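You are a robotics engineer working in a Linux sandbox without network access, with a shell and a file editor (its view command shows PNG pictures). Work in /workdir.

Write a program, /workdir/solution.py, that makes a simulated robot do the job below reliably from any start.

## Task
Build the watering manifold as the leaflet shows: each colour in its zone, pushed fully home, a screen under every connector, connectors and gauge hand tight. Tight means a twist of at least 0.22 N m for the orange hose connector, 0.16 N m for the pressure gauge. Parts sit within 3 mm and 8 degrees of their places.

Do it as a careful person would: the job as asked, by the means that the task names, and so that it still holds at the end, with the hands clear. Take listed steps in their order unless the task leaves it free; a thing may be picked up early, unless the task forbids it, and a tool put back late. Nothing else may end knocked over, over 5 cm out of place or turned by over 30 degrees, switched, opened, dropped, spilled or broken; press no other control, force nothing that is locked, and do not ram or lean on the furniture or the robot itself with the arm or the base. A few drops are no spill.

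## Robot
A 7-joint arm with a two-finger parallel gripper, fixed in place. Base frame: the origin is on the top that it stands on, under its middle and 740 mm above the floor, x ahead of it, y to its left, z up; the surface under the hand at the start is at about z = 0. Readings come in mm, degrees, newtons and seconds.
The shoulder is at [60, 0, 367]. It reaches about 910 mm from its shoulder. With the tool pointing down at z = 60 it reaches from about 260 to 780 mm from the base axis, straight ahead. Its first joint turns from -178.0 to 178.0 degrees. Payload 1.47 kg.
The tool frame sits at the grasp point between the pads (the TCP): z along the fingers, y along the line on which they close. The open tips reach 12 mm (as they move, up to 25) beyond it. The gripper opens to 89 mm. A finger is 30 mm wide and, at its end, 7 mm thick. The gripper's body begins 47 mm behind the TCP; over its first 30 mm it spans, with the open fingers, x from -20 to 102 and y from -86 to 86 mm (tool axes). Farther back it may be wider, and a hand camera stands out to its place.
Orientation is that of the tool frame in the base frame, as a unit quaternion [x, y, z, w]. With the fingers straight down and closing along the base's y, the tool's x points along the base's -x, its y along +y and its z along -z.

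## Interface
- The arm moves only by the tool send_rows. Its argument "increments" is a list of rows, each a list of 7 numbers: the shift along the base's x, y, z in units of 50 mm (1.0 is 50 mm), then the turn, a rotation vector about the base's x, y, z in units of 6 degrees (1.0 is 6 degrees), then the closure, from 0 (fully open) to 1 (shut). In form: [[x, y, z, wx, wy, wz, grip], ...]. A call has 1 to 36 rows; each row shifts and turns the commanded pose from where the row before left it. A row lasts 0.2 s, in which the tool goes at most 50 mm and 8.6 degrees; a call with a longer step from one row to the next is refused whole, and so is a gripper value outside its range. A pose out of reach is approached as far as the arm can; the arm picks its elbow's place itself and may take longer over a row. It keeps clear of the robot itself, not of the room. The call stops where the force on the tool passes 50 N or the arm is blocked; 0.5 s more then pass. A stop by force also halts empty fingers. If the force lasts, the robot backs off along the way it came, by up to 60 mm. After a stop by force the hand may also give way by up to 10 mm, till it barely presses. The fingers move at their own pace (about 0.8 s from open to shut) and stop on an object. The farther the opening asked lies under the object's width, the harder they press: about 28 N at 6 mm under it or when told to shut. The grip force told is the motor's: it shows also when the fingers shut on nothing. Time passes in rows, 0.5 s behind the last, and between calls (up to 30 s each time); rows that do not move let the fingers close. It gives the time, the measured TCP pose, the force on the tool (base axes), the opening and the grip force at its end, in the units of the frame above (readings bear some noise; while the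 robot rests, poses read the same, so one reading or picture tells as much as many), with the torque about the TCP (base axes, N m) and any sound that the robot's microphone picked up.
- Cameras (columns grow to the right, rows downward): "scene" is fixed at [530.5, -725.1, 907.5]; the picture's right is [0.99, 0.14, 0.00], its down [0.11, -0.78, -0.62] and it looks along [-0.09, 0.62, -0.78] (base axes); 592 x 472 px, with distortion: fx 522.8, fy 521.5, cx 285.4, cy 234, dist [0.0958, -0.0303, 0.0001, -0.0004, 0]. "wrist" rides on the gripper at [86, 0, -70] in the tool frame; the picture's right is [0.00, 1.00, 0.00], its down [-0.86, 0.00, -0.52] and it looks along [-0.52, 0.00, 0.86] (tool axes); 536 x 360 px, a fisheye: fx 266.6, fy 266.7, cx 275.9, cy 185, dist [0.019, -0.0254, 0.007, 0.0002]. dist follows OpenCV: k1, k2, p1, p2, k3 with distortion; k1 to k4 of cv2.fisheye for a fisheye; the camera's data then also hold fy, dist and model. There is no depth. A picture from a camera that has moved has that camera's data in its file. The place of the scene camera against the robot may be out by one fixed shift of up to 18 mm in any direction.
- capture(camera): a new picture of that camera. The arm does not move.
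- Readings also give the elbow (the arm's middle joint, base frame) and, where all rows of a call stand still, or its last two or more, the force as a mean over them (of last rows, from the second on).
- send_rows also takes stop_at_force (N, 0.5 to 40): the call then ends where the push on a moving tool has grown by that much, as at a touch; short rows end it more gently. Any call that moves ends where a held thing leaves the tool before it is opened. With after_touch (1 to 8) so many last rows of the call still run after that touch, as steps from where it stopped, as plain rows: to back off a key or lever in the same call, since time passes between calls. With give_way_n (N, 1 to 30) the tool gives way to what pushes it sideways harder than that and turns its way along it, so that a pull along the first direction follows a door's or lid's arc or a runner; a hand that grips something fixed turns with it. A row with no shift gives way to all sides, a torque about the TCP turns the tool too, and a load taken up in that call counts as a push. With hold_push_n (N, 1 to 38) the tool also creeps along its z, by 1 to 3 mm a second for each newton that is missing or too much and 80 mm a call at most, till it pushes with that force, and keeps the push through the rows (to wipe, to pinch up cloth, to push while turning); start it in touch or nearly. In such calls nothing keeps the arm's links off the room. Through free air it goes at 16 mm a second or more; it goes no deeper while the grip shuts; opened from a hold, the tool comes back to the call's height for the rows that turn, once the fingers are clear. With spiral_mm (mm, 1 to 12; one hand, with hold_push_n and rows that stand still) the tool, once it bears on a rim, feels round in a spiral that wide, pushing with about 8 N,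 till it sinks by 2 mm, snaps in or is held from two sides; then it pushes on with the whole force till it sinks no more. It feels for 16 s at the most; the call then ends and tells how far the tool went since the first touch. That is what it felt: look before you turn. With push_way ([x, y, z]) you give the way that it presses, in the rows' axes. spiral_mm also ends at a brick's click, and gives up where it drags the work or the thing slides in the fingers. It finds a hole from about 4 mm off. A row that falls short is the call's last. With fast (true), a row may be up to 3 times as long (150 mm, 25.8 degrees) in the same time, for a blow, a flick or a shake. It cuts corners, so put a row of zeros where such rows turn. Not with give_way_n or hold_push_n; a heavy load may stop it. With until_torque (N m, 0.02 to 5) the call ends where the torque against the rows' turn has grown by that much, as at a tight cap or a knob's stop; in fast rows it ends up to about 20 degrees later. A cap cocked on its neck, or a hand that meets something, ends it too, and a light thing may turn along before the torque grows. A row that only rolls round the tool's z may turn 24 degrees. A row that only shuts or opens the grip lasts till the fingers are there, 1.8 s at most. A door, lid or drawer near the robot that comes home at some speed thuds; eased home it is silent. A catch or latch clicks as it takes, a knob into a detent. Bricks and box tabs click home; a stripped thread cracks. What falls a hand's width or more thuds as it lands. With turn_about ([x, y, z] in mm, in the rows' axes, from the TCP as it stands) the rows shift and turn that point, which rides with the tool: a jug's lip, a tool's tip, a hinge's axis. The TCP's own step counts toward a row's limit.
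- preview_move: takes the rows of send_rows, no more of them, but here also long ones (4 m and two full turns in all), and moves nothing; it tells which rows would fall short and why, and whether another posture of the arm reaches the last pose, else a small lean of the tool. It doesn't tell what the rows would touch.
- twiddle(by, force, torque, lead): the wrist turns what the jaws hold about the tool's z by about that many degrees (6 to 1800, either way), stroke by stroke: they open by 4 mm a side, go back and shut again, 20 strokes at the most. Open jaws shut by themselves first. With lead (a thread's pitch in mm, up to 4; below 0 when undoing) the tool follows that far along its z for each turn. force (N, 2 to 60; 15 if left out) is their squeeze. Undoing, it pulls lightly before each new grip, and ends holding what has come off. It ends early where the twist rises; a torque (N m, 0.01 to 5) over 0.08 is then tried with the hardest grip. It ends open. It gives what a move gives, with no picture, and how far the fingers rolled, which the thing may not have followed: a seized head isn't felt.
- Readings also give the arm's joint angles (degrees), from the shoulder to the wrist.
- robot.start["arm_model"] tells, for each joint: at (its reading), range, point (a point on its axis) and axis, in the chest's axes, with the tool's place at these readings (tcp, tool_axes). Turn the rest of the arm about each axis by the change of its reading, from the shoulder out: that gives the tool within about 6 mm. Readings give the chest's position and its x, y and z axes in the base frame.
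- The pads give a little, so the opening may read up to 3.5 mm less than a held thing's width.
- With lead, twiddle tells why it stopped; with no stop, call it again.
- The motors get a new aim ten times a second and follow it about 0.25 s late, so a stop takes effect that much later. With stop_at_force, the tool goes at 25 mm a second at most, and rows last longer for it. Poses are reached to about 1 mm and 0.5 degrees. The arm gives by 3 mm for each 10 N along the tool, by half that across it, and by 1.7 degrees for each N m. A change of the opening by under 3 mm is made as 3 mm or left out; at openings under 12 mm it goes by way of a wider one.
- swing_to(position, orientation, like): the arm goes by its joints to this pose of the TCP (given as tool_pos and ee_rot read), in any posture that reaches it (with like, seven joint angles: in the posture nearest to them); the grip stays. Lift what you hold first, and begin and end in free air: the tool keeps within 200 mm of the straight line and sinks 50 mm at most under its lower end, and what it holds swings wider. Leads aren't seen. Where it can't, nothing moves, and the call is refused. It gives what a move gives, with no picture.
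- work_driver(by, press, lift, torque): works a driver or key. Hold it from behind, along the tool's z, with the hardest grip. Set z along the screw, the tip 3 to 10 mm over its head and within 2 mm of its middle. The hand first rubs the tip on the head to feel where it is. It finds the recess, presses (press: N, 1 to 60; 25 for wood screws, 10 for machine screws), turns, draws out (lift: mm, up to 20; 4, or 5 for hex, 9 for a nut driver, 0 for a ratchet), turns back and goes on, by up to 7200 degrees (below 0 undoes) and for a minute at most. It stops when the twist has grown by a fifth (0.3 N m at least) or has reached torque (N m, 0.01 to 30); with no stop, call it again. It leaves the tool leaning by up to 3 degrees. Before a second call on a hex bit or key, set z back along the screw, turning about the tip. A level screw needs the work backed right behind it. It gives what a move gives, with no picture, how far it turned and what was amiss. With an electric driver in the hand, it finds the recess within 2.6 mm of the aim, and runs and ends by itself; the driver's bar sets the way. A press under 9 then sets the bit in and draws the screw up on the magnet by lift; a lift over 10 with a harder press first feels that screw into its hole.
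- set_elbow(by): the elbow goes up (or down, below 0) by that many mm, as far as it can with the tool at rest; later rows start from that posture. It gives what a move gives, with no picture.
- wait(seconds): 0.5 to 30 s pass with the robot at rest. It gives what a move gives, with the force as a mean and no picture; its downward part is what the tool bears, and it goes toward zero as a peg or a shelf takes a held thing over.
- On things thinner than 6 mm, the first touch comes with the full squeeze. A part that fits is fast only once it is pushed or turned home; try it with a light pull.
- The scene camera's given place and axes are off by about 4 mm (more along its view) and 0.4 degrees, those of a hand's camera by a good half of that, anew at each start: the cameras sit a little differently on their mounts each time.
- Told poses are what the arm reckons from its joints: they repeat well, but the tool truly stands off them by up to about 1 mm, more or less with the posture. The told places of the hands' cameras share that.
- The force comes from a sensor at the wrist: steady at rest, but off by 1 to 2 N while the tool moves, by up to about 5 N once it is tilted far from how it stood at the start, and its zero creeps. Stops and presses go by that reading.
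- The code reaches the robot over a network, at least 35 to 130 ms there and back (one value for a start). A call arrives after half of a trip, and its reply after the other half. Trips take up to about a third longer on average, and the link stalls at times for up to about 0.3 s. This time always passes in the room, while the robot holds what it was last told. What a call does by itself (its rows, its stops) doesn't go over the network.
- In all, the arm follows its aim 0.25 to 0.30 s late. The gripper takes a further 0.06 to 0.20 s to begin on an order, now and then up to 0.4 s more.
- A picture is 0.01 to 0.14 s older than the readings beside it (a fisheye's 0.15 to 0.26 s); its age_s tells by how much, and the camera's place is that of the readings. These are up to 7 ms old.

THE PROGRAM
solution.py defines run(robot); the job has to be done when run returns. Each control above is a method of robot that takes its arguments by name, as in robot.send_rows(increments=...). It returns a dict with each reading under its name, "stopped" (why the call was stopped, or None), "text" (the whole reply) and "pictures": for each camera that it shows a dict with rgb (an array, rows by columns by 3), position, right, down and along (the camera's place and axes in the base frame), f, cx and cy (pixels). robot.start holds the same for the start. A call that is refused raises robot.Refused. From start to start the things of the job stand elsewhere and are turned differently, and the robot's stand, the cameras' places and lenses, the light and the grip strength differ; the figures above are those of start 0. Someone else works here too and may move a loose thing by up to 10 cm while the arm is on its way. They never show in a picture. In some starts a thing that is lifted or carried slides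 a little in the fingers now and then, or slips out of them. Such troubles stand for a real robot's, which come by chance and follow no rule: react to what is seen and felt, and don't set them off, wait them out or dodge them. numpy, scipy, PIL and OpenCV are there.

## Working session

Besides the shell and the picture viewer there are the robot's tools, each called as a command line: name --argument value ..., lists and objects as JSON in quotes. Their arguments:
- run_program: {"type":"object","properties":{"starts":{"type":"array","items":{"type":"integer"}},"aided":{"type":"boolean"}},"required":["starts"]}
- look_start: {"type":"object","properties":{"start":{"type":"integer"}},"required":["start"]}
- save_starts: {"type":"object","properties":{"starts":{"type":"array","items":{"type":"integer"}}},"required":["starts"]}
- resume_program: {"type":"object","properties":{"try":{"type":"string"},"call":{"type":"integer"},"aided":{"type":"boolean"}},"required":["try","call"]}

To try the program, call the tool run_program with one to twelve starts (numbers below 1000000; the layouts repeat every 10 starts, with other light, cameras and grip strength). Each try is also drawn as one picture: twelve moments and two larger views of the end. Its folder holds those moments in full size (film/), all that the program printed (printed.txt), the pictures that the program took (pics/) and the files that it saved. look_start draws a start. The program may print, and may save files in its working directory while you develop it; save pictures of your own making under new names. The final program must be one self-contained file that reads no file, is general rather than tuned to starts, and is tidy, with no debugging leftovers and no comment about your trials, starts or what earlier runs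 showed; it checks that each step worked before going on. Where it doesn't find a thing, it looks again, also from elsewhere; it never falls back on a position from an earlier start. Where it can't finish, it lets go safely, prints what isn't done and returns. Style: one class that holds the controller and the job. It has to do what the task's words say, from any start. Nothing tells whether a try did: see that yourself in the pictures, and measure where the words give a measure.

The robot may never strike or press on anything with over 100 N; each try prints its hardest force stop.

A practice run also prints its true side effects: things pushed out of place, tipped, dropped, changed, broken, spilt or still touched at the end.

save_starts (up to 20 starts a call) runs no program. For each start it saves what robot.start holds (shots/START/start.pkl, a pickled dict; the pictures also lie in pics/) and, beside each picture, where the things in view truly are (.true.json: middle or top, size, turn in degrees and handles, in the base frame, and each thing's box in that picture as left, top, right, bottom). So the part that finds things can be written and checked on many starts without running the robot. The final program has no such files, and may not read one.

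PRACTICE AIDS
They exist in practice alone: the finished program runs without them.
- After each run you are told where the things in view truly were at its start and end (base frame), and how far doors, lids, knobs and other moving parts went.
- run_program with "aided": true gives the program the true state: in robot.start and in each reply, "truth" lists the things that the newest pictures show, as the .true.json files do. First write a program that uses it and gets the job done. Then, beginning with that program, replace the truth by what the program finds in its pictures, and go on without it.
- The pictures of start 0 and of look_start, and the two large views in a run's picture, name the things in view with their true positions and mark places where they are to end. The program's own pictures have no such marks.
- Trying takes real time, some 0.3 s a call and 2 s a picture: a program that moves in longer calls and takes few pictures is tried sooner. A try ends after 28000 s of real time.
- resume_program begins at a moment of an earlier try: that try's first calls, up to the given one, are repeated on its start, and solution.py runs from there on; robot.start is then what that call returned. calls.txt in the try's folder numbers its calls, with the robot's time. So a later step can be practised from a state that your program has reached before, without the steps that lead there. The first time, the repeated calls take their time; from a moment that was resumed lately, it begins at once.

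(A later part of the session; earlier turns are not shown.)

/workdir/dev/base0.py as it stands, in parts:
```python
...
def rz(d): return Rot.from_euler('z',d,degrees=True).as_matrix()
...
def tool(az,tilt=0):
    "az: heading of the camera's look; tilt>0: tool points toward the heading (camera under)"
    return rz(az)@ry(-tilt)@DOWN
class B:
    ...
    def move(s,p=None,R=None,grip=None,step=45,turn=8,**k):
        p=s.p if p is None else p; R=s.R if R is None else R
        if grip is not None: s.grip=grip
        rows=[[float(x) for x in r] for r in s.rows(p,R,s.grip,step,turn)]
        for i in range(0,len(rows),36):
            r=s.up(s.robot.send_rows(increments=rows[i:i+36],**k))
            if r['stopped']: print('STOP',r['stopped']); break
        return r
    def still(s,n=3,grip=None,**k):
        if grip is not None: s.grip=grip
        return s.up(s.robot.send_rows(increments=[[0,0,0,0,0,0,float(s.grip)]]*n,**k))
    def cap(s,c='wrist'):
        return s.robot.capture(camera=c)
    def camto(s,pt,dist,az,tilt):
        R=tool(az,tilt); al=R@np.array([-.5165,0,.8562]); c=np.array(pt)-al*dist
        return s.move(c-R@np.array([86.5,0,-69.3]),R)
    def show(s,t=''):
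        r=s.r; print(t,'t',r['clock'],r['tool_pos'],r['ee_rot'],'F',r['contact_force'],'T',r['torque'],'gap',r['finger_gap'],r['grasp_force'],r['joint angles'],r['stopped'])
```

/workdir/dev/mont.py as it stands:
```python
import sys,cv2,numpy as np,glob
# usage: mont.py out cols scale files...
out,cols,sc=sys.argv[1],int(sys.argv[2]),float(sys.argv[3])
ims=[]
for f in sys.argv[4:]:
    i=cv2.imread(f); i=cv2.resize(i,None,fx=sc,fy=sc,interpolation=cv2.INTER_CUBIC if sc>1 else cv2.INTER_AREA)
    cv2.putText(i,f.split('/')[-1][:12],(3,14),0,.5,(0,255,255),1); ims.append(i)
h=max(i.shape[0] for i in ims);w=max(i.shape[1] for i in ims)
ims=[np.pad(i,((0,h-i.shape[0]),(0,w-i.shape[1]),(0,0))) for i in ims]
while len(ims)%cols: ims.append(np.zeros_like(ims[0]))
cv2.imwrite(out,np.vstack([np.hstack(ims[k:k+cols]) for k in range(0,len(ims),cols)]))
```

View /workdir/v/a.png

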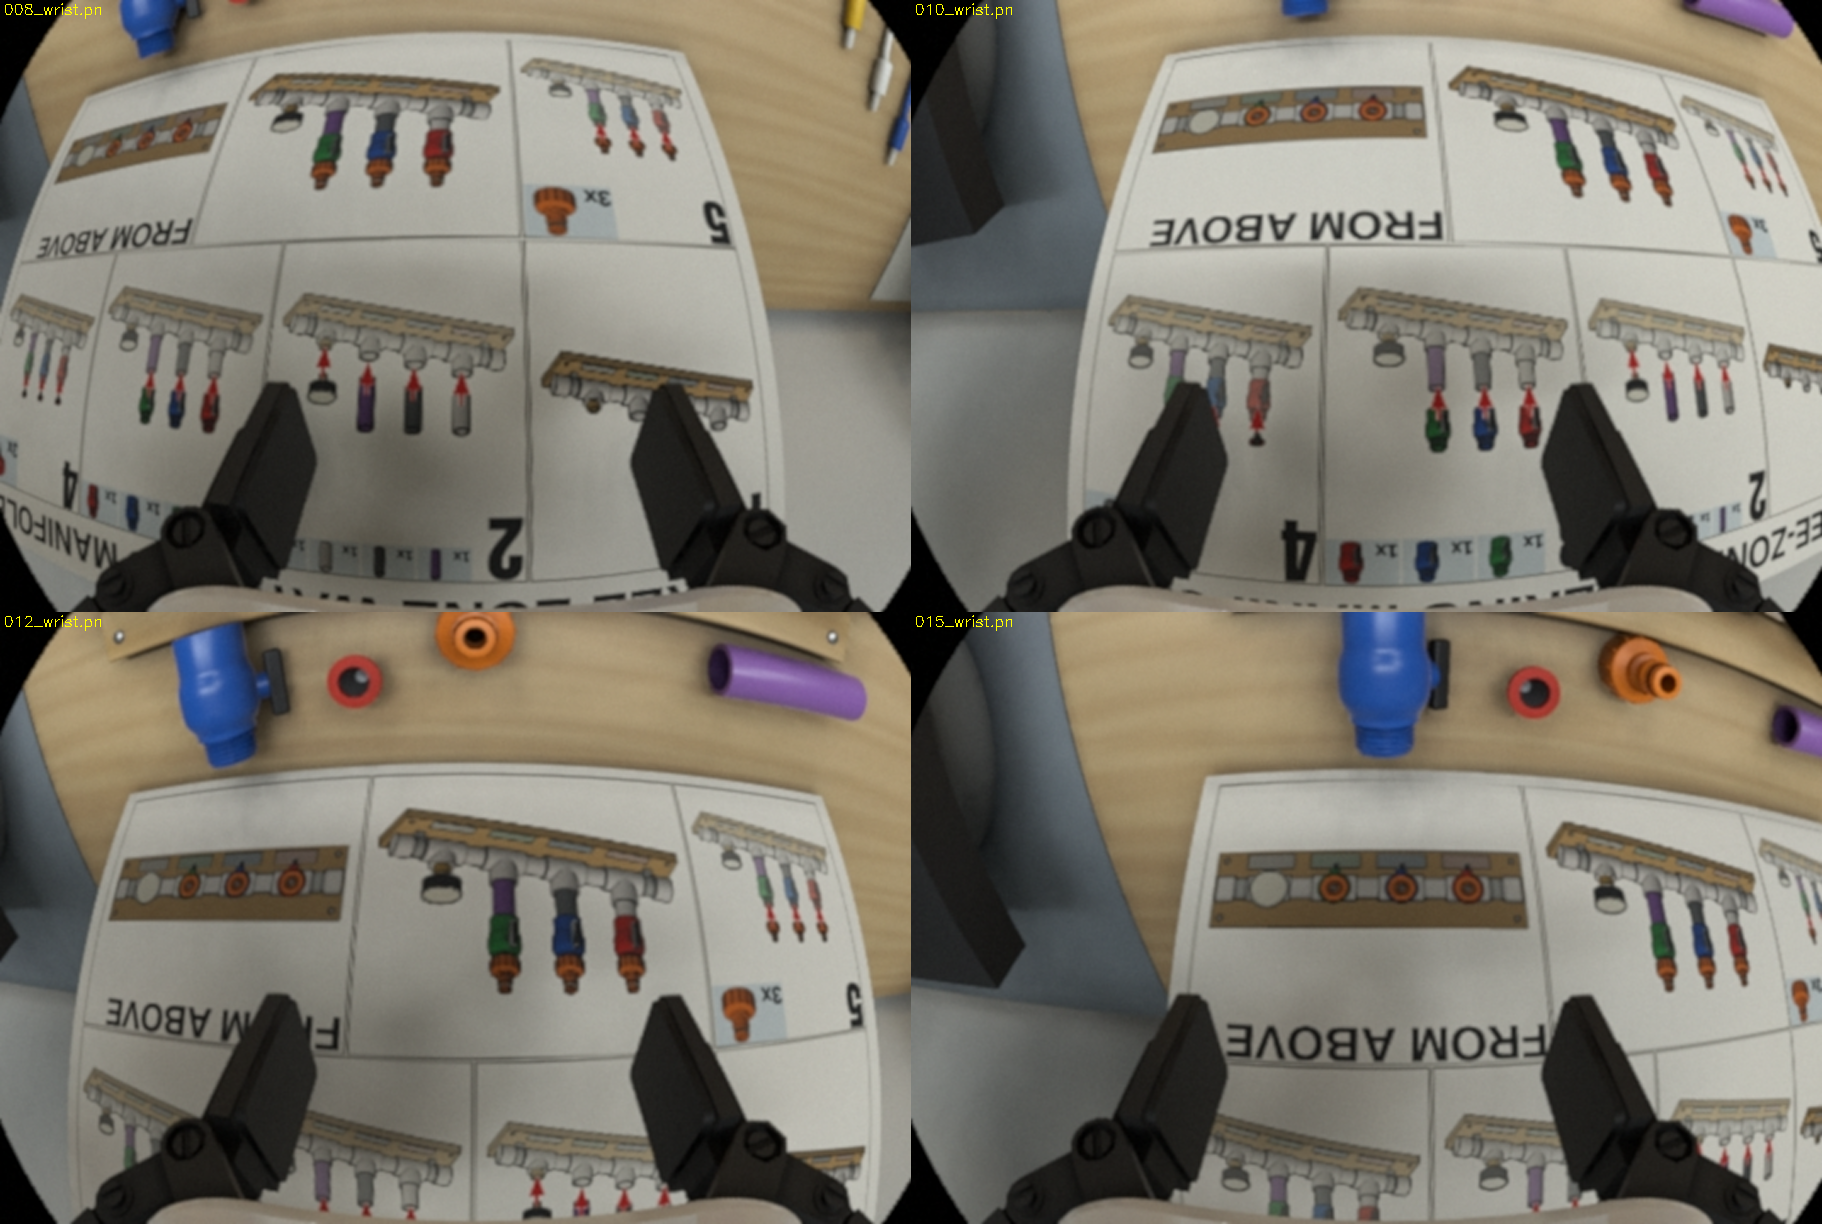

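View /workdir/v/b.png

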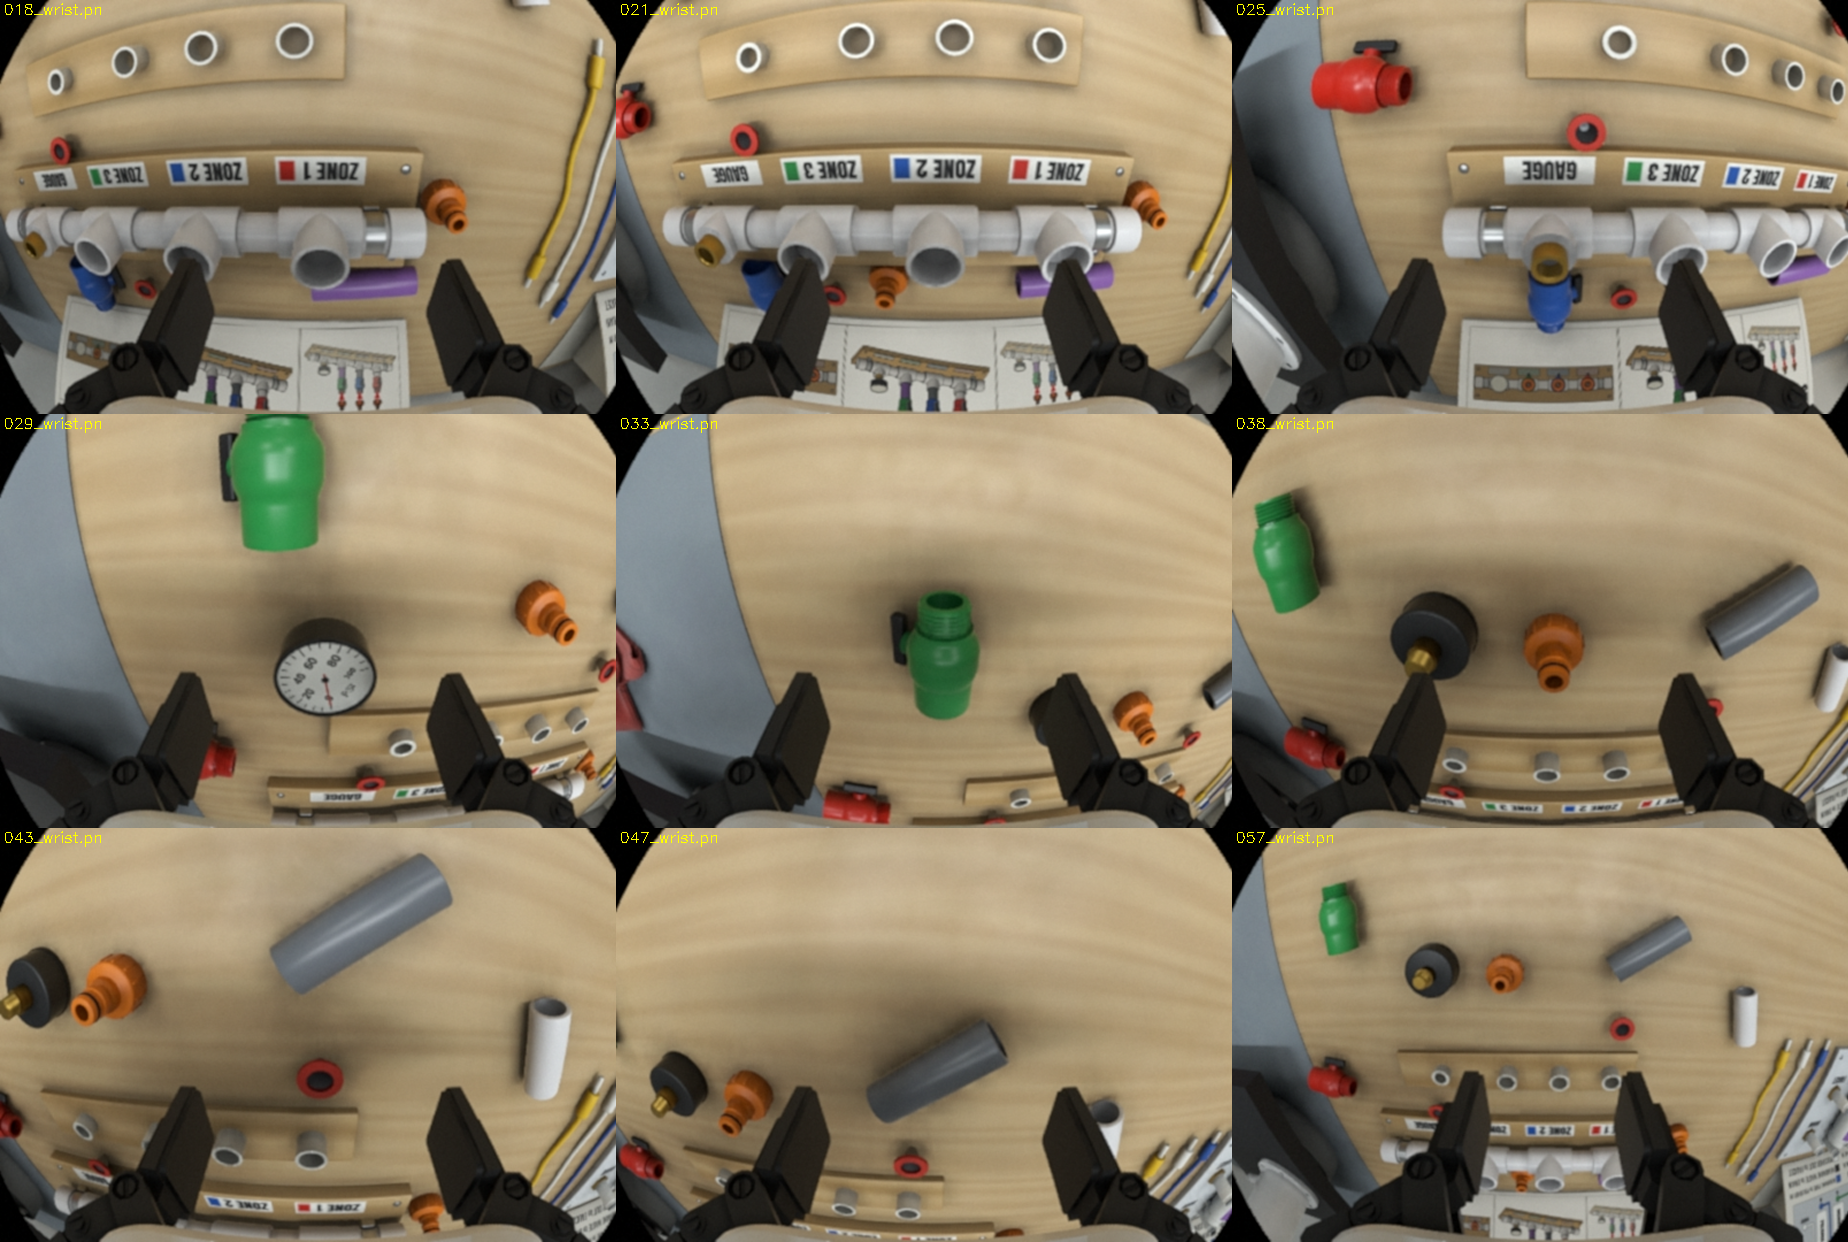

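```bash
cd /workdir; python3 -c "import torch" ; pip list 2>/dev/null | head -40; which gcc g++; cat > dev/geo.py <<'E'
import numpy as np, cv2, json
from scipy.spatial.transform import Rotation as Rot
np.set_printoptions(precision=2, suppress=True, linewidth=200)
def load(f):
    f=f.replace('.png','')
    d=json.load(open(f+'.json')); d['rgb']=cv2.imread(f+'.png')[...,::-1].copy(); return d
def axes(c): 
    M=np.array([c['right'],c['down'],c['along']],float); u,_,v=np.linalg.svd(M); return u@v
def proj(c,P):
    P=np.asarray(P,float); q=(P-np.array(c['position']))@axes(c).T; k=c['dist']
    if c['model']=='fisheye':
        r=np.hypot(q[...,0],q[...,1])+1e-9; t=np.arctan2(r,q[...,2]); t2=t*t
        s=t*(1+t2*(k[0]+t2*(k[1]+t2*(k[2]+t2*k[3]))))/r; x=q[...,0]*s;y=q[...,1]*s
    else:
        x=q[...,0]/q[...,2];y=q[...,1]/q[...,2];r2=x*x+y*y;s=1+r2*(k[0]+r2*(k[1]+r2*k[4]))
        x,y=x*s+2*k[2]*x*y+k[3]*(r2+2*x*x),y*s+k[2]*(r2+2*y*y)+2*k[3]*x*y
    return np.stack([c['f']*x+c['cx'],c['fy']*y+c['cy']],-1)
def plane(c,o,ex,ey,xr,yr,res):
    xs=np.arange(*xr,res);ys=np.arange(*yr,res)
    P=np.array(o,float)+xs[None,:,None]*np.array(ex,float)+ys[:,None,None]*np.array(ey,float)
    uv=proj(c,P).astype(np.float32); return cv2.remap(c['rgb'],uv[...,0],uv[...,1],cv2.INTER_CUBIC)
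def grid(im,xr,yr,res,step=10):
    im=im.copy()
    for x in range(int(np.ceil(xr[0]/step))*step,int(xr[1]),step):
        u=int(round((x-xr[0])/res)); im[:,u]=im[:,u]*.6+np.array([0,255,255])*.4; cv2.putText(im,str(x),(u+1,10),0,.33,(255,255,0),1)
    for y in range(int(np.ceil(yr[0]/step))*step,int(yr[1]),step):
        u=int(round((y-yr[0])/res)); im[u]=im[u]*.6+np.array([0,255,255])*.4; cv2.putText(im,str(y),(0,u+10),0,.33,(255,255,0),1)
    return im
def save(f,im): cv2.imwrite(f,np.ascontiguousarray(im[...,::-1]))
E
cat dev/base0.py > solution.py; cat >> solution.py <<'E'
def run(robot):
    b=B(robot)
    b.move([460,150,300],tool(-90,0))
    # calibration views of the manifold
    for az in (-90,-150,-30,30,90):
        b.move([500,63,250],tool(az,0))
        for x in (540,380):
            b.move(np.array([x,63,150])+rz(az)@[40,0,0],tool(az,0)); b.cap()
        b.show(az)
    b.move([500,63,250],tool(0,0))
    b.move([500,150,250],tool(-90,0))
    b.camto([460,63,30],230,-90,35); b.cap(); b.show()
    b.camto([340,63,50],190,-90,25); b.cap(); b.show()
    b.move([400,250,250],tool(-90,0))
    # parts straight below the camera
    for p in ([294,366,14],[218,172,14],[459,296,18],[570,243,7],[587,323,11]):
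        b.move([p[0],p[1]-50,170],tool(-90,-15)); b.move([p[0],p[1]-60,85],tool(-90,-15)); b.cap(); b.move([p[0],p[1]-50,170])
    for p in ([459,296,18],[570,243,7],[317,270,20],[294,366,14]):
        b.move([p[0],p[1]+100,170],tool(-90,15)); b.move([p[0],p[1]+75,75],tool(-90,10)); b.cap(); b.move([p[0],p[1]+100,170])
    b.cap('scene')
    b.move([500,380,100],tool(0,0))
    for g in (0,.3,.5,.7,.85,1):
        b.still(5,g); b.move([500,380,35]); b.move([500,380,0],stop_at_force=3,step=1); b.show(g); b.still(3); b.show(g); b.move([500,380,50])
E
```

```text
Traceback (most recent call last):
  File "<string>", line 1, in <module>
    import torch
ModuleNotFoundError: No module named 'torch'
which: no gcc in (/usr/local/sbin:/usr/local/bin:/usr/sbin:/usr/bin:/sbin:/bin)
which: no g++ in (/usr/local/sbin:/usr/local/bin:/usr/sbin:/usr/bin:/sbin:/bin)
```

run_program --starts '[2]'

```text
start 2: the program ran to its end; ended at 134 s after 101 calls; force stops 0; side effects: pressed on wally- with the arm or base; picture: runs/004_start2/film.png
truly, at the start (base frame, mm): filter screen middle [570.0, 243.0, 7.0], turned 10.0 degrees; filter screen middle [363.0, 126.0, 7.0], turned -149.0 degrees; filter screen middle [407.0, -24.0, 7.0], turned -169.0 degrees; white riser middle [711.0, 258.0, 11.0], turned -162.0 degrees; red shut-off valve middle [218.0, 172.0, 14.0], turned 81.0 degrees; orange hose connector middle [460.0, -5.0, 18.0], turned -70.0 degrees; grey riser middle [587.0, 323.0, 11.0], turned -55.0 degrees; blue shut-off valve middle [346.0, -20.0, 14.0], turned 1.0 degrees; orange hose connector middle [675.0, 72.0, 18.0], turned 149.0 degrees; purple riser middle [618.0, -6.0, 11.0], turned 94.0 degrees; green shut-off valve middle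 [294.0, 366.0, 14.0], turned 180.0 degrees; orange hose connector middle [459.0, 296.0, 18.0], turned 144.0 degrees; pressure gauge middle [317.0, 270.0, 20.0], turned 60.0 degrees; plywood screen holder middle [460.0, 183.0, 11.0], turned 180.0 degrees; manifold leaflet middle [460.0, -166.0, 131.0], turned -180.0 degrees
truly, at the end (base frame, mm): filter screen middle [570.0, 243.0, 7.0], turned 10.0 degrees; filter screen middle [363.0, 126.0, 7.0], turned -149.0 degrees; filter screen middle [407.0, -24.0, 7.0], turned -169.0 degrees; red shut-off valve middle [218.0, 172.0, 14.0], turned 81.0 degrees; orange hose connector middle [460.0, -5.0, 18.0], turned -70.0 degrees; grey riser middle [587.0, 323.0, 11.0], turned -55.0 degrees; blue shut-off valve middle [346.0, -20.0, 14.0], turned 1.0 degrees; orange hose connector middle [675.0, 72.0, 18.0], turned 149.0 degrees; purple riser middle [618.0, -6.0, 11.0], turned 94.0 degrees; green shut-off valve middle [294.0, 366.0, 14.0], turned 180.0 degrees; orange hose connector middle [459.0, 296.0, 18.0], turned 144.0 degrees; pressure gauge middle [317.0, 270.0, 20.0], turned 60.0 degrees; plywood screen holder middle [460.0, 183.0, 11.0], turned 180.0 degrees; white stem plug middle [850.0, 205.0, 5.0], turned 0.0 degrees; yellow tube middle [805.0, 98.0, 3.0]; blue stem plug middle [895.0, 205.0, 5.0], turned 0.0 degrees
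15: the force on the tool changed by as much as was asked; the commanded pose now lies on the row's line, as far along as the tool got
0.5 t 107.3 [500.6, 380.0, 21.6] [0.003, 1.0, 0.0, 0.0] F [-0.7, -0.3, 0.5] T [0.05, -0.09, 0.01] gap 43.9 0.0 [168.2, -90.5, -103.8, 92.1, -91.0, 76.2, -99.2] stopped in row 15: the force on the tool changed by as much as was asked; the commanded pose now lies on the row's line, as far along as the tool got
0.5 t 108.5 [500.6, 380.0, 21.6] [0.003, 1.0, 0.0, -0.001] F [-0.8, -0.3, 0.3] T [0.05, -0.1, 0.01] gap 43.9 0.1 [168.2, -90.5, -103.8, 92.1, -91.0, 76.2, -99.2] None
STOP stopped in row 15: the force on the tool changed by as much as was asked; the commanded pose now lies on the row's line, as far along as the tool got
0.7 t 115.6 [500.1, 380.6, 23.3] [0.003, 1.0, 0.0, 0.0] F [-0.8, -0.3, 0.2] T [0.03, -0.1, 0.0] gap 26.8 0.1 [168.3, -90.0, -104.1, 92.2, -90.6, 75.9, -99.1] stopped in row 15: the force on the tool changed by as much as was asked; the commanded pose now lies on the row's line, as far along as the tool got
0.7 t 116.8 [500.1, 380.6, 23.3] [0.003, 1.0, 0.0, 0.0] F [-0.4, -0.4, 0.1] T [0.04, -0.06, 0.0] gap 26.8 0.1 [168.3, -90.0, -104.1, 92.2, -90.6, 75.9, -99.1] None
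STOP stopped in row 15: the force on the tool changed by as much as was asked; the commanded pose now lies on the row's line, as far along as the tool got
0.85 t 124.0 [499.5, 380.2, 23.2] [0.003, 1.0, 0.0, 0.0] F [-0.7, -0.6, 0.3] T [0.08, -0.06, 0.0] gap 12.8 0.1 [168.3, -89.6, -104.4, 92.4, -90.2, 75.6, -99.0] stopped in row 15: the force on the tool changed by as much as was asked; the commanded pose now lies on the row's line, as far along as the tool got
0.85 t 125.2 [499.6, 380.2, 23.2] [0.003, 1.0, 0.0, 0.0] F [-0.5, -0.4, 0.1] T [0.06, -0.06, 0.01] gap 12.8 0.0 [168.3, -89.6, -104.4, 92.4, -90.2, 75.5, -99.0] None
STOP stopped in row 15: the force on the tool changed by as much as was asked; the commanded pose now lies on the row's line, as far along as the tool got
1 t 132.1 [500.6, 380.4, 22.5] [0.002, 1.0, 0.0, 0.0] F [-0.9, -0.8, 0.2] T [0.07, -0.09, -0.01] gap 0.0 22.7 [168.5, -89.4, -104.8, 92.1, -89.9, 75.1, -99.2] stopped in row 15: the force on the tool changed by as much as was asked; the commanded pose now lies on the row's line, as far along as the tool got
1 t 133.3 [499.9, 379.5, 22.3] [0.002, 1.0, 0.001, 0.0] F [-0.6, 0.0, -0.1] T [0.01, -0.07, -0.01] gap 0.0 23.0 [168.3, -89.3, -104.8, 92.4, -89.9, 75.1, -99.1] None
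```

```bash
cd /workdir; grep -v STOP runs/004_start2/printed.txt | cut -c1-190; P=runs/004_start2/pics; python3 dev/mont.py v/a.png 4 0.87 $(ls $P/*wrist.png | tail -n +2)
```

```text
-90 t 7.0 [378.8, 23.5, 149.1] [0.707, 0.708, 0.002, 0.002] F [0.0, -0.1, 0.0] T [0.01, 0.0, 0.0] gap 88.8 0.1 [40.7, -8.8, -38.8, 159.5, -12.0, 27.6, -77.2] None
-150 t 12.1 [345.8, 43.8, 149.7] [0.965, 0.261, 0.001, 0.003] F [0.0, -0.3, -0.3] T [0.05, 0.01, 0.0] gap 88.8 0.1 [36.9, -14.7, -31.9, 165.0, -17.1, 28.4, -9.3] None
-30 t 18.6 [414.4, 42.8, 149.5] [0.259, 0.966, 0.001, 0.002] F [-0.2, -0.1, -0.1] T [0.01, -0.03, 0.01] gap 88.8 0.1 [62.9, -1.1, -56.2, 152.3, -1.9, 28.1, -141.7] None
30 t 24.4 [415.5, 82.7, 150.6] [-0.262, 0.965, -0.001, 0.001] F [-0.2, 0.2, 0.2] T [-0.04, -0.03, 0.0] gap 88.8 0.1 [102.6, -34.5, -93.6, 146.5, -53.3, 45.0, -158.7] None
90 t 32.2 [456.0, 105.2, 187.6] [-0.459, 0.888, -0.021, 0.008] F [-0.4, -0.1, 0.1] T [0.02, -0.05, 0.0] gap 88.8 0.0 [109.7, -53.3, -88.4, 136.0, -64.4, 66.1, -173.8] stopped in row 2: the a
 t 39.8 [459.3, 163.4, 116.7] [0.673, 0.675, -0.214, 0.213] F [-0.7, -0.6, -0.4] T [0.04, -0.06, 0.05] gap 88.8 0.0 [167.6, -44.6, -125.8, 114.8, -61.1, 81.6, -14.2] None
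 t 41.0 [339.8, 113.0, 128.8] [0.69, 0.691, -0.15, 0.152] F [-0.7, 0.0, -0.4] T [-0.03, -0.07, 0.05] gap 88.8 0.2 [130.2, -30.7, -97.9, 147.7, -58.7, 64.2, -10.5] None
0 t 90.2 [500.6, 379.5, 10.6] [0.003, 1.0, -0.001, -0.001] F [-0.4, -0.6, 0.6] T [0.05, -0.05, 0.0] gap 88.8 0.1 [168.3, -92.4, -103.8, 91.4, -92.7, 76.3, -99.4] stopped in row 28: the force
0 t 91.3 [500.6, 379.6, 10.6] [0.003, 1.0, -0.001, -0.001] F [-0.4, -0.5, 0.6] T [0.04, -0.06, 0.0] gap 88.8 0.2 [168.4, -92.4, -103.8, 91.4, -92.7, 76.4, -99.4] None
0.3 t 99.1 [500.3, 379.6, 18.8] [0.003, 1.0, 0.0, -0.001] F [-0.4, -0.4, 0.4] T [0.05, -0.06, 0.01] gap 61.9 0.0 [168.2, -91.2, -103.7, 92.0, -91.6, 76.4, -99.3] stopped in row 18: the force
0.3 t 100.3 [500.3, 379.6, 18.8] [0.003, 1.0, 0.0, -0.001] F [-0.6, -0.4, 0.1] T [0.03, -0.07, 0.0] gap 61.9 0.1 [168.2, -91.2, -103.7, 91.9, -91.6, 76.4, -99.3] None
0.5 t 107.3 [500.6, 380.0, 21.6] [0.003, 1.0, 0.0, 0.0] F [-0.7, -0.3, 0.5] T [0.05, -0.09, 0.01] gap 43.9 0.0 [168.2, -90.5, -103.8, 92.1, -91.0, 76.2, -99.2] stopped in row 15: the force o
0.5 t 108.5 [500.6, 380.0, 21.6] [0.003, 1.0, 0.0, -0.001] F [-0.8, -0.3, 0.3] T [0.05, -0.1, 0.01] gap 43.9 0.1 [168.2, -90.5, -103.8, 92.1, -91.0, 76.2, -99.2] None
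0.7 t 115.6 [500.1, 380.6, 23.3] [0.003, 1.0, 0.0, 0.0] F [-0.8, -0.3, 0.2] T [0.03, -0.1, 0.0] gap 26.8 0.1 [168.3, -90.0, -104.1, 92.2, -90.6, 75.9, -99.1] stopped in row 15: the force on 
0.7 t 116.8 [500.1, 380.6, 23.3] [0.003, 1.0, 0.0, 0.0] F [-0.4, -0.4, 0.1] T [0.04, -0.06, 0.0] gap 26.8 0.1 [168.3, -90.0, -104.1, 92.2, -90.6, 75.9, -99.1] None
0.85 t 124.0 [499.5, 380.2, 23.2] [0.003, 1.0, 0.0, 0.0] F [-0.7, -0.6, 0.3] T [0.08, -0.06, 0.0] gap 12.8 0.1 [168.3, -89.6, -104.4, 92.4, -90.2, 75.6, -99.0] stopped in row 15: the force o
0.85 t 125.2 [499.6, 380.2, 23.2] [0.003, 1.0, 0.0, 0.0] F [-0.5, -0.4, 0.1] T [0.06, -0.06, 0.01] gap 12.8 0.0 [168.3, -89.6, -104.4, 92.4, -90.2, 75.5, -99.0] None
1 t 132.1 [500.6, 380.4, 22.5] [0.002, 1.0, 0.0, 0.0] F [-0.9, -0.8, 0.2] T [0.07, -0.09, -0.01] gap 0.0 22.7 [168.5, -89.4, -104.8, 92.1, -89.9, 75.1, -99.2] stopped in row 15: the force on
1 t 133.3 [499.9, 379.5, 22.3] [0.002, 1.0, 0.001, 0.0] F [-0.6, 0.0, -0.1] T [0.01, -0.07, -0.01] gap 0.0 23.0 [168.3, -89.3, -104.8, 92.4, -89.9, 75.1, -99.1] None
```

View /workdir/runs/004_start2/film.png

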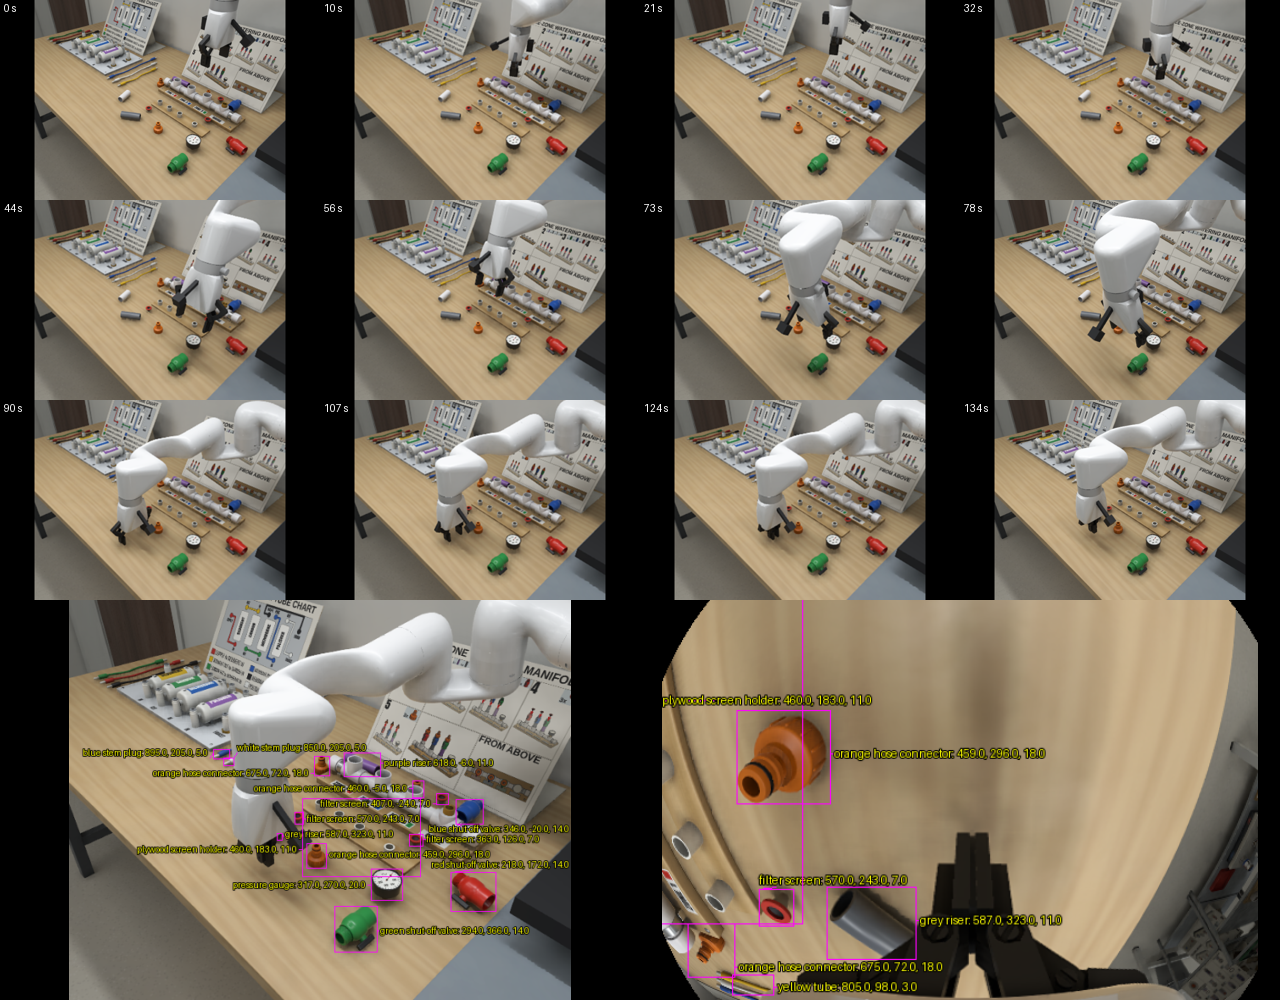

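View /workdir/v/a.png

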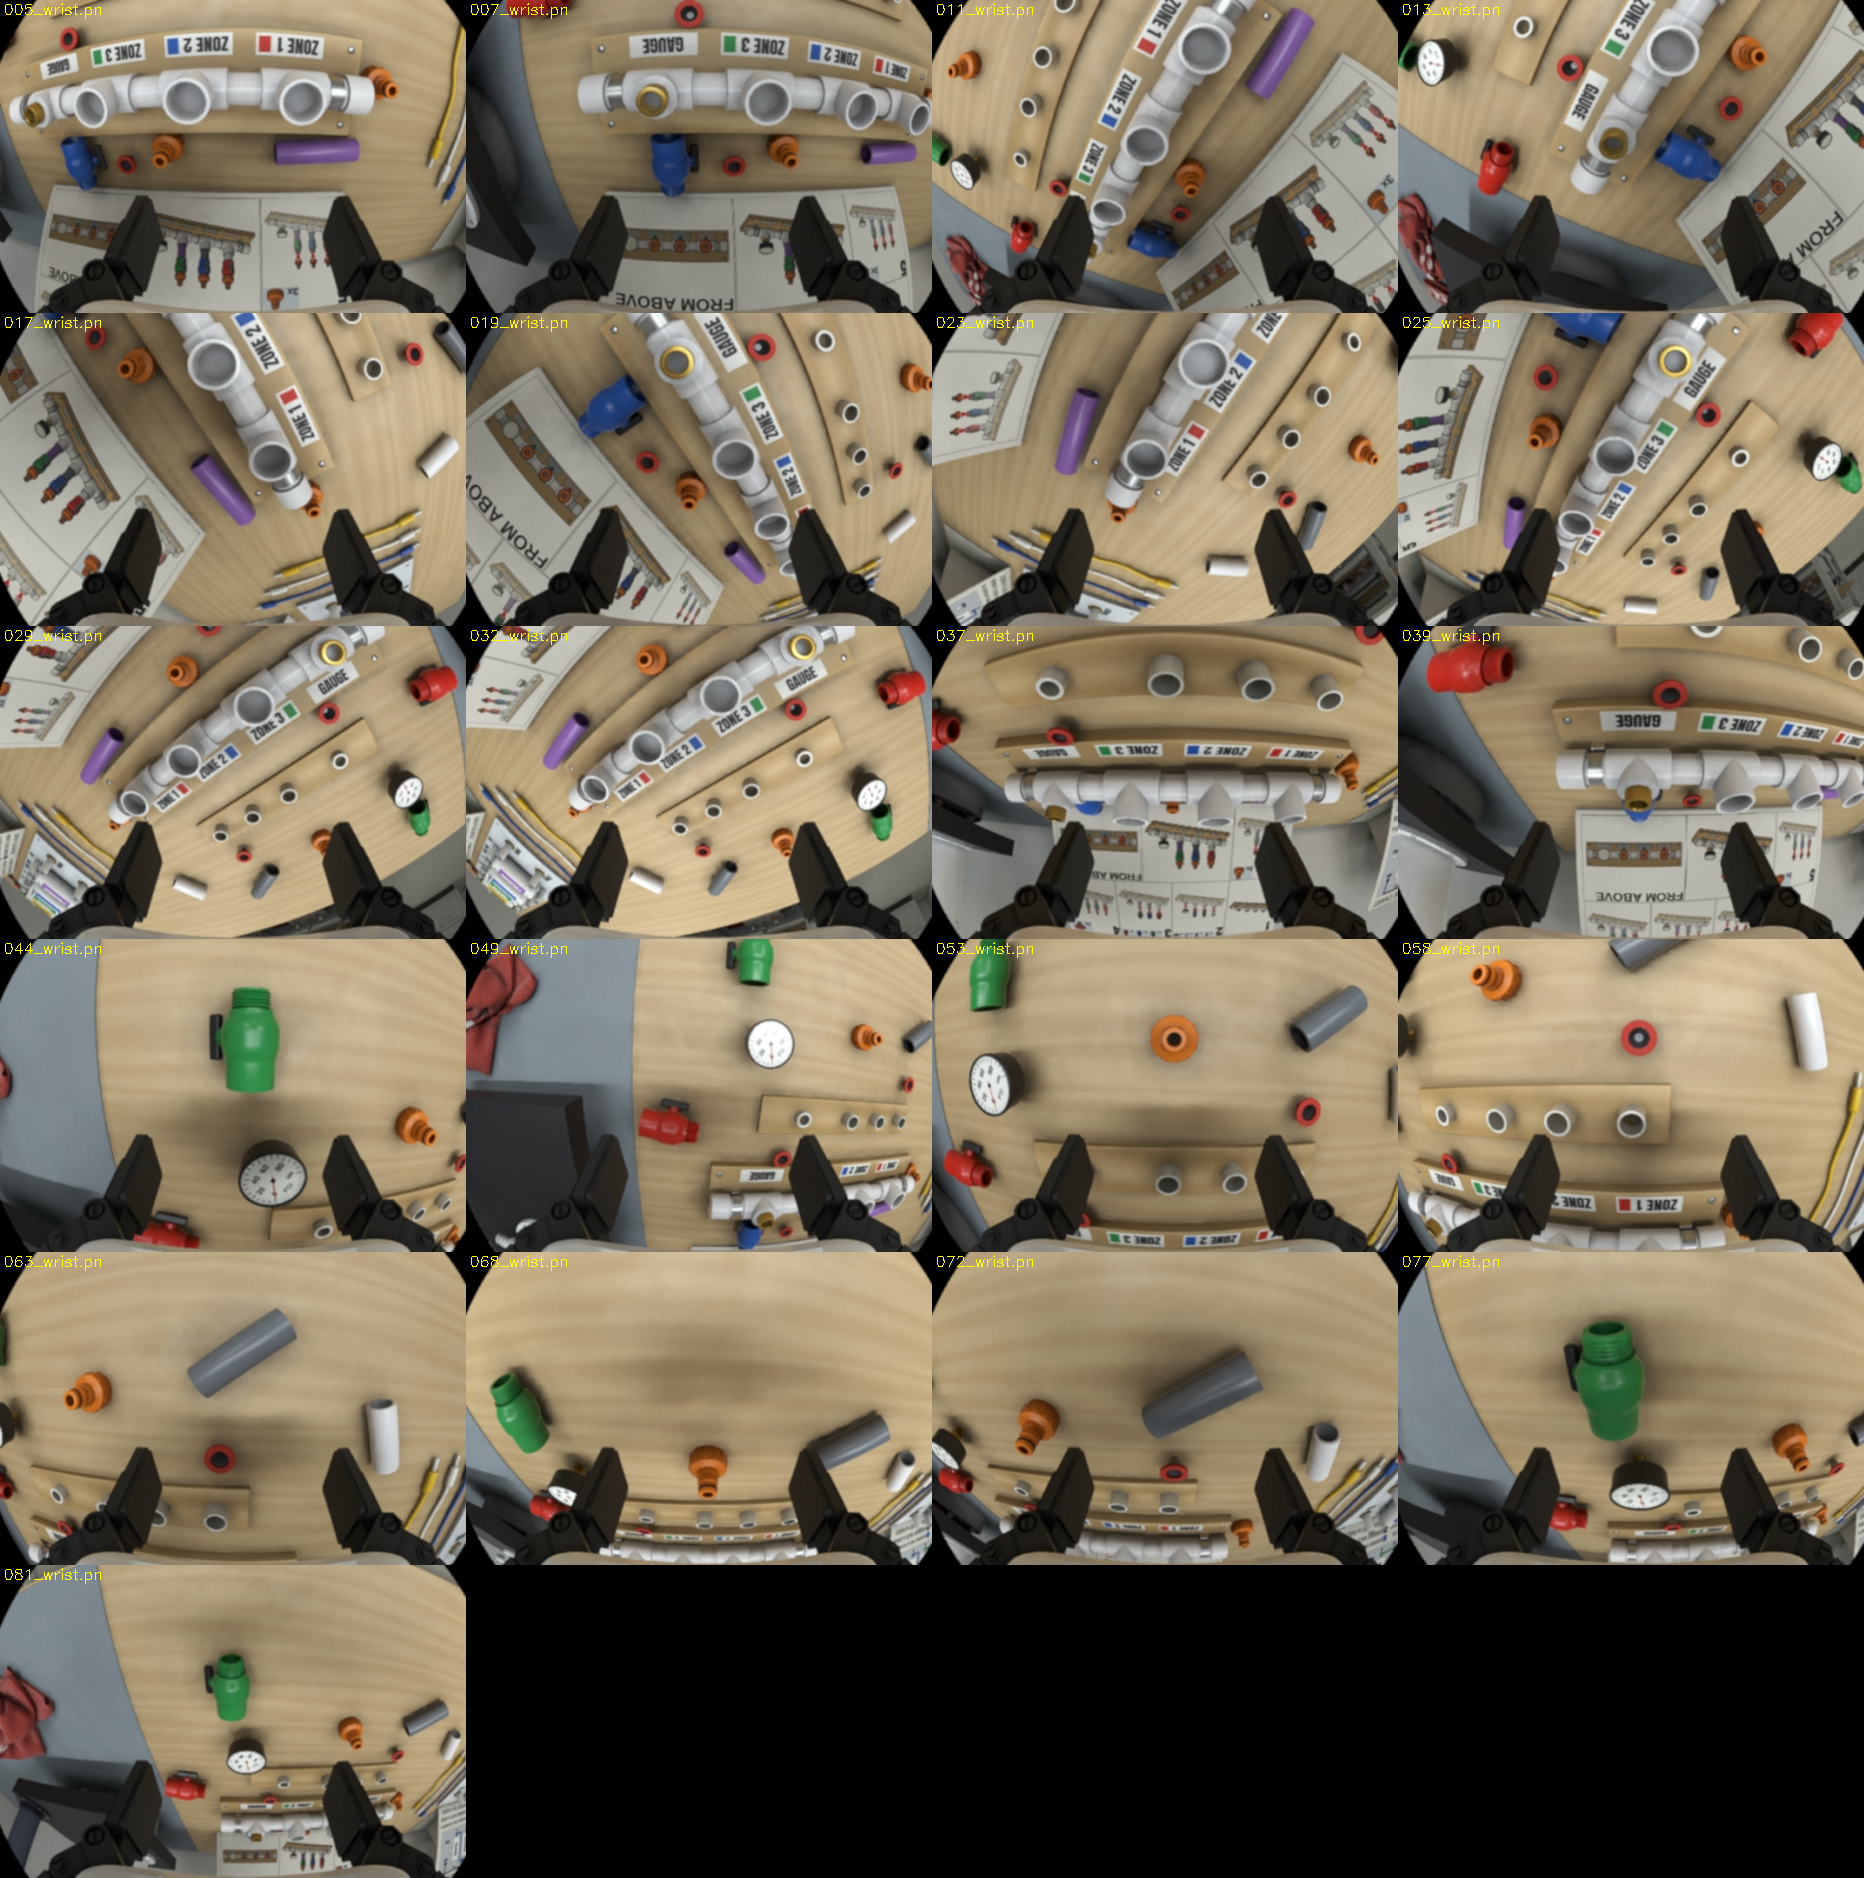

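```bash
cd /workdir; grep STOP runs/004_start2/printed.txt | cut -c1-300 | head -4; cat > dev/kin0.py <<'E'
import numpy as np,pickle
from scipy.spatial.transform import Rotation as Rot
np.set_printoptions(precision=3, suppress=True, linewidth=200)
for s in (0,2,4,6):
    d=pickle.load(open(f'shots/{s}/start.pkl','rb')); m=d['arm_model']
    pt=np.array(m['point']);ax=np.array(m['axis']);tcp=np.array(m['tcp']);T=np.array(m['tool_axes']).T
    for i in range(6,-1,-1):
        R=Rot.from_rotvec(-np.radians(m['at'][i])*ax[i]/np.linalg.norm(ax[i])).as_matrix()
        pt[i+1:]=(pt[i+1:]-pt[i])@R.T+pt[i]; ax[i+1:]=ax[i+1:]@R.T; tcp=R@(tcp-pt[i])+pt[i]; T=R@T
    if s in (0,6): print(np.hstack([pt,ax]));print(tcp,T.ravel(), m['range'])
E
python3 dev/kin0.py
cat > dev/m1.py <<'E'
import sys; sys.path.insert(0,'dev')
from geo import *
P='runs/004_start2/pics/'
ims=[]
for z in (66,):
  for n in ('005','007','019','025','029'):
    c=load(P+n+'_wrist'); xr=(270,650);yr=(5,135)
    ims.append(grid(plane(c,[0,0,z],[1,0,0],[0,1,0],xr,yr,.3),xr,yr,.3,20))
save('v/a.png',np.vstack(ims[:4]))
E
python3 dev/m1.py
```

```text
STOP stopped in row 4: the arm was blocked (forearm on something outside); the commanded pose is now the measured one
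STOP stopped in row 2: the arm was blocked (forearm on something outside); the commanded pose is now the measured one
STOP stopped in row 2: the arm was blocked (forearm on something outside); the commanded pose is now the measured one
STOP stopped in row 5: the arm was blocked (forearm on something outside); the commanded pose is now the measured one
[[ 60.      0.      0.      0.      0.      1.   ]
 [ 60.      0.      0.      0.      1.      0.   ]
 [ 59.988  -0.037 293.055  -0.      0.      1.   ]
 [112.461   0.021 293.08    0.      1.     -0.   ]
 [ 34.958  -0.017 635.659  -0.     -0.      1.   ]
 [ 34.958  -0.017 635.659   0.      1.      0.   ]
 [-41.026   0.046 732.609  -0.      0.      1.   ]]
[-41.022   0.046 882.409] [-1. -0. -0.  0. -1.  0. -0.  0.  1.] [[-175.0, 175.0], [-116.0, 118.0], [-175.0, 175.0], [-3.0, 181.0], [-175.0, 175.0], [-95.0, 178.0], [-175.0, 175.0]]
[[ 60.      0.      0.      0.      0.      1.   ]
 [ 60.      0.      0.     -0.      1.      0.   ]
 [ 60.046   0.031 293.014   0.      0.      1.   ]
 [112.5    -0.011 293.019   0.      1.     -0.   ]
 [ 35.007   0.049 635.52    0.      0.      1.   ]
 [ 35.007   0.049 635.52    0.      1.     -0.   ]
 [-40.971   0.011 732.532   0.      0.      1.   ]]
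[-40.885   0.057 882.334] [-1. -0.  0.  0. -1.  0.  0.  0.  1.] [[-175.0, 175.0], [-116.0, 118.0], [-175.0, 175.0], [-3.0, 181.0], [-175.0, 175.0], [-95.0, 178.0], [-175.0, 175.0]]
```

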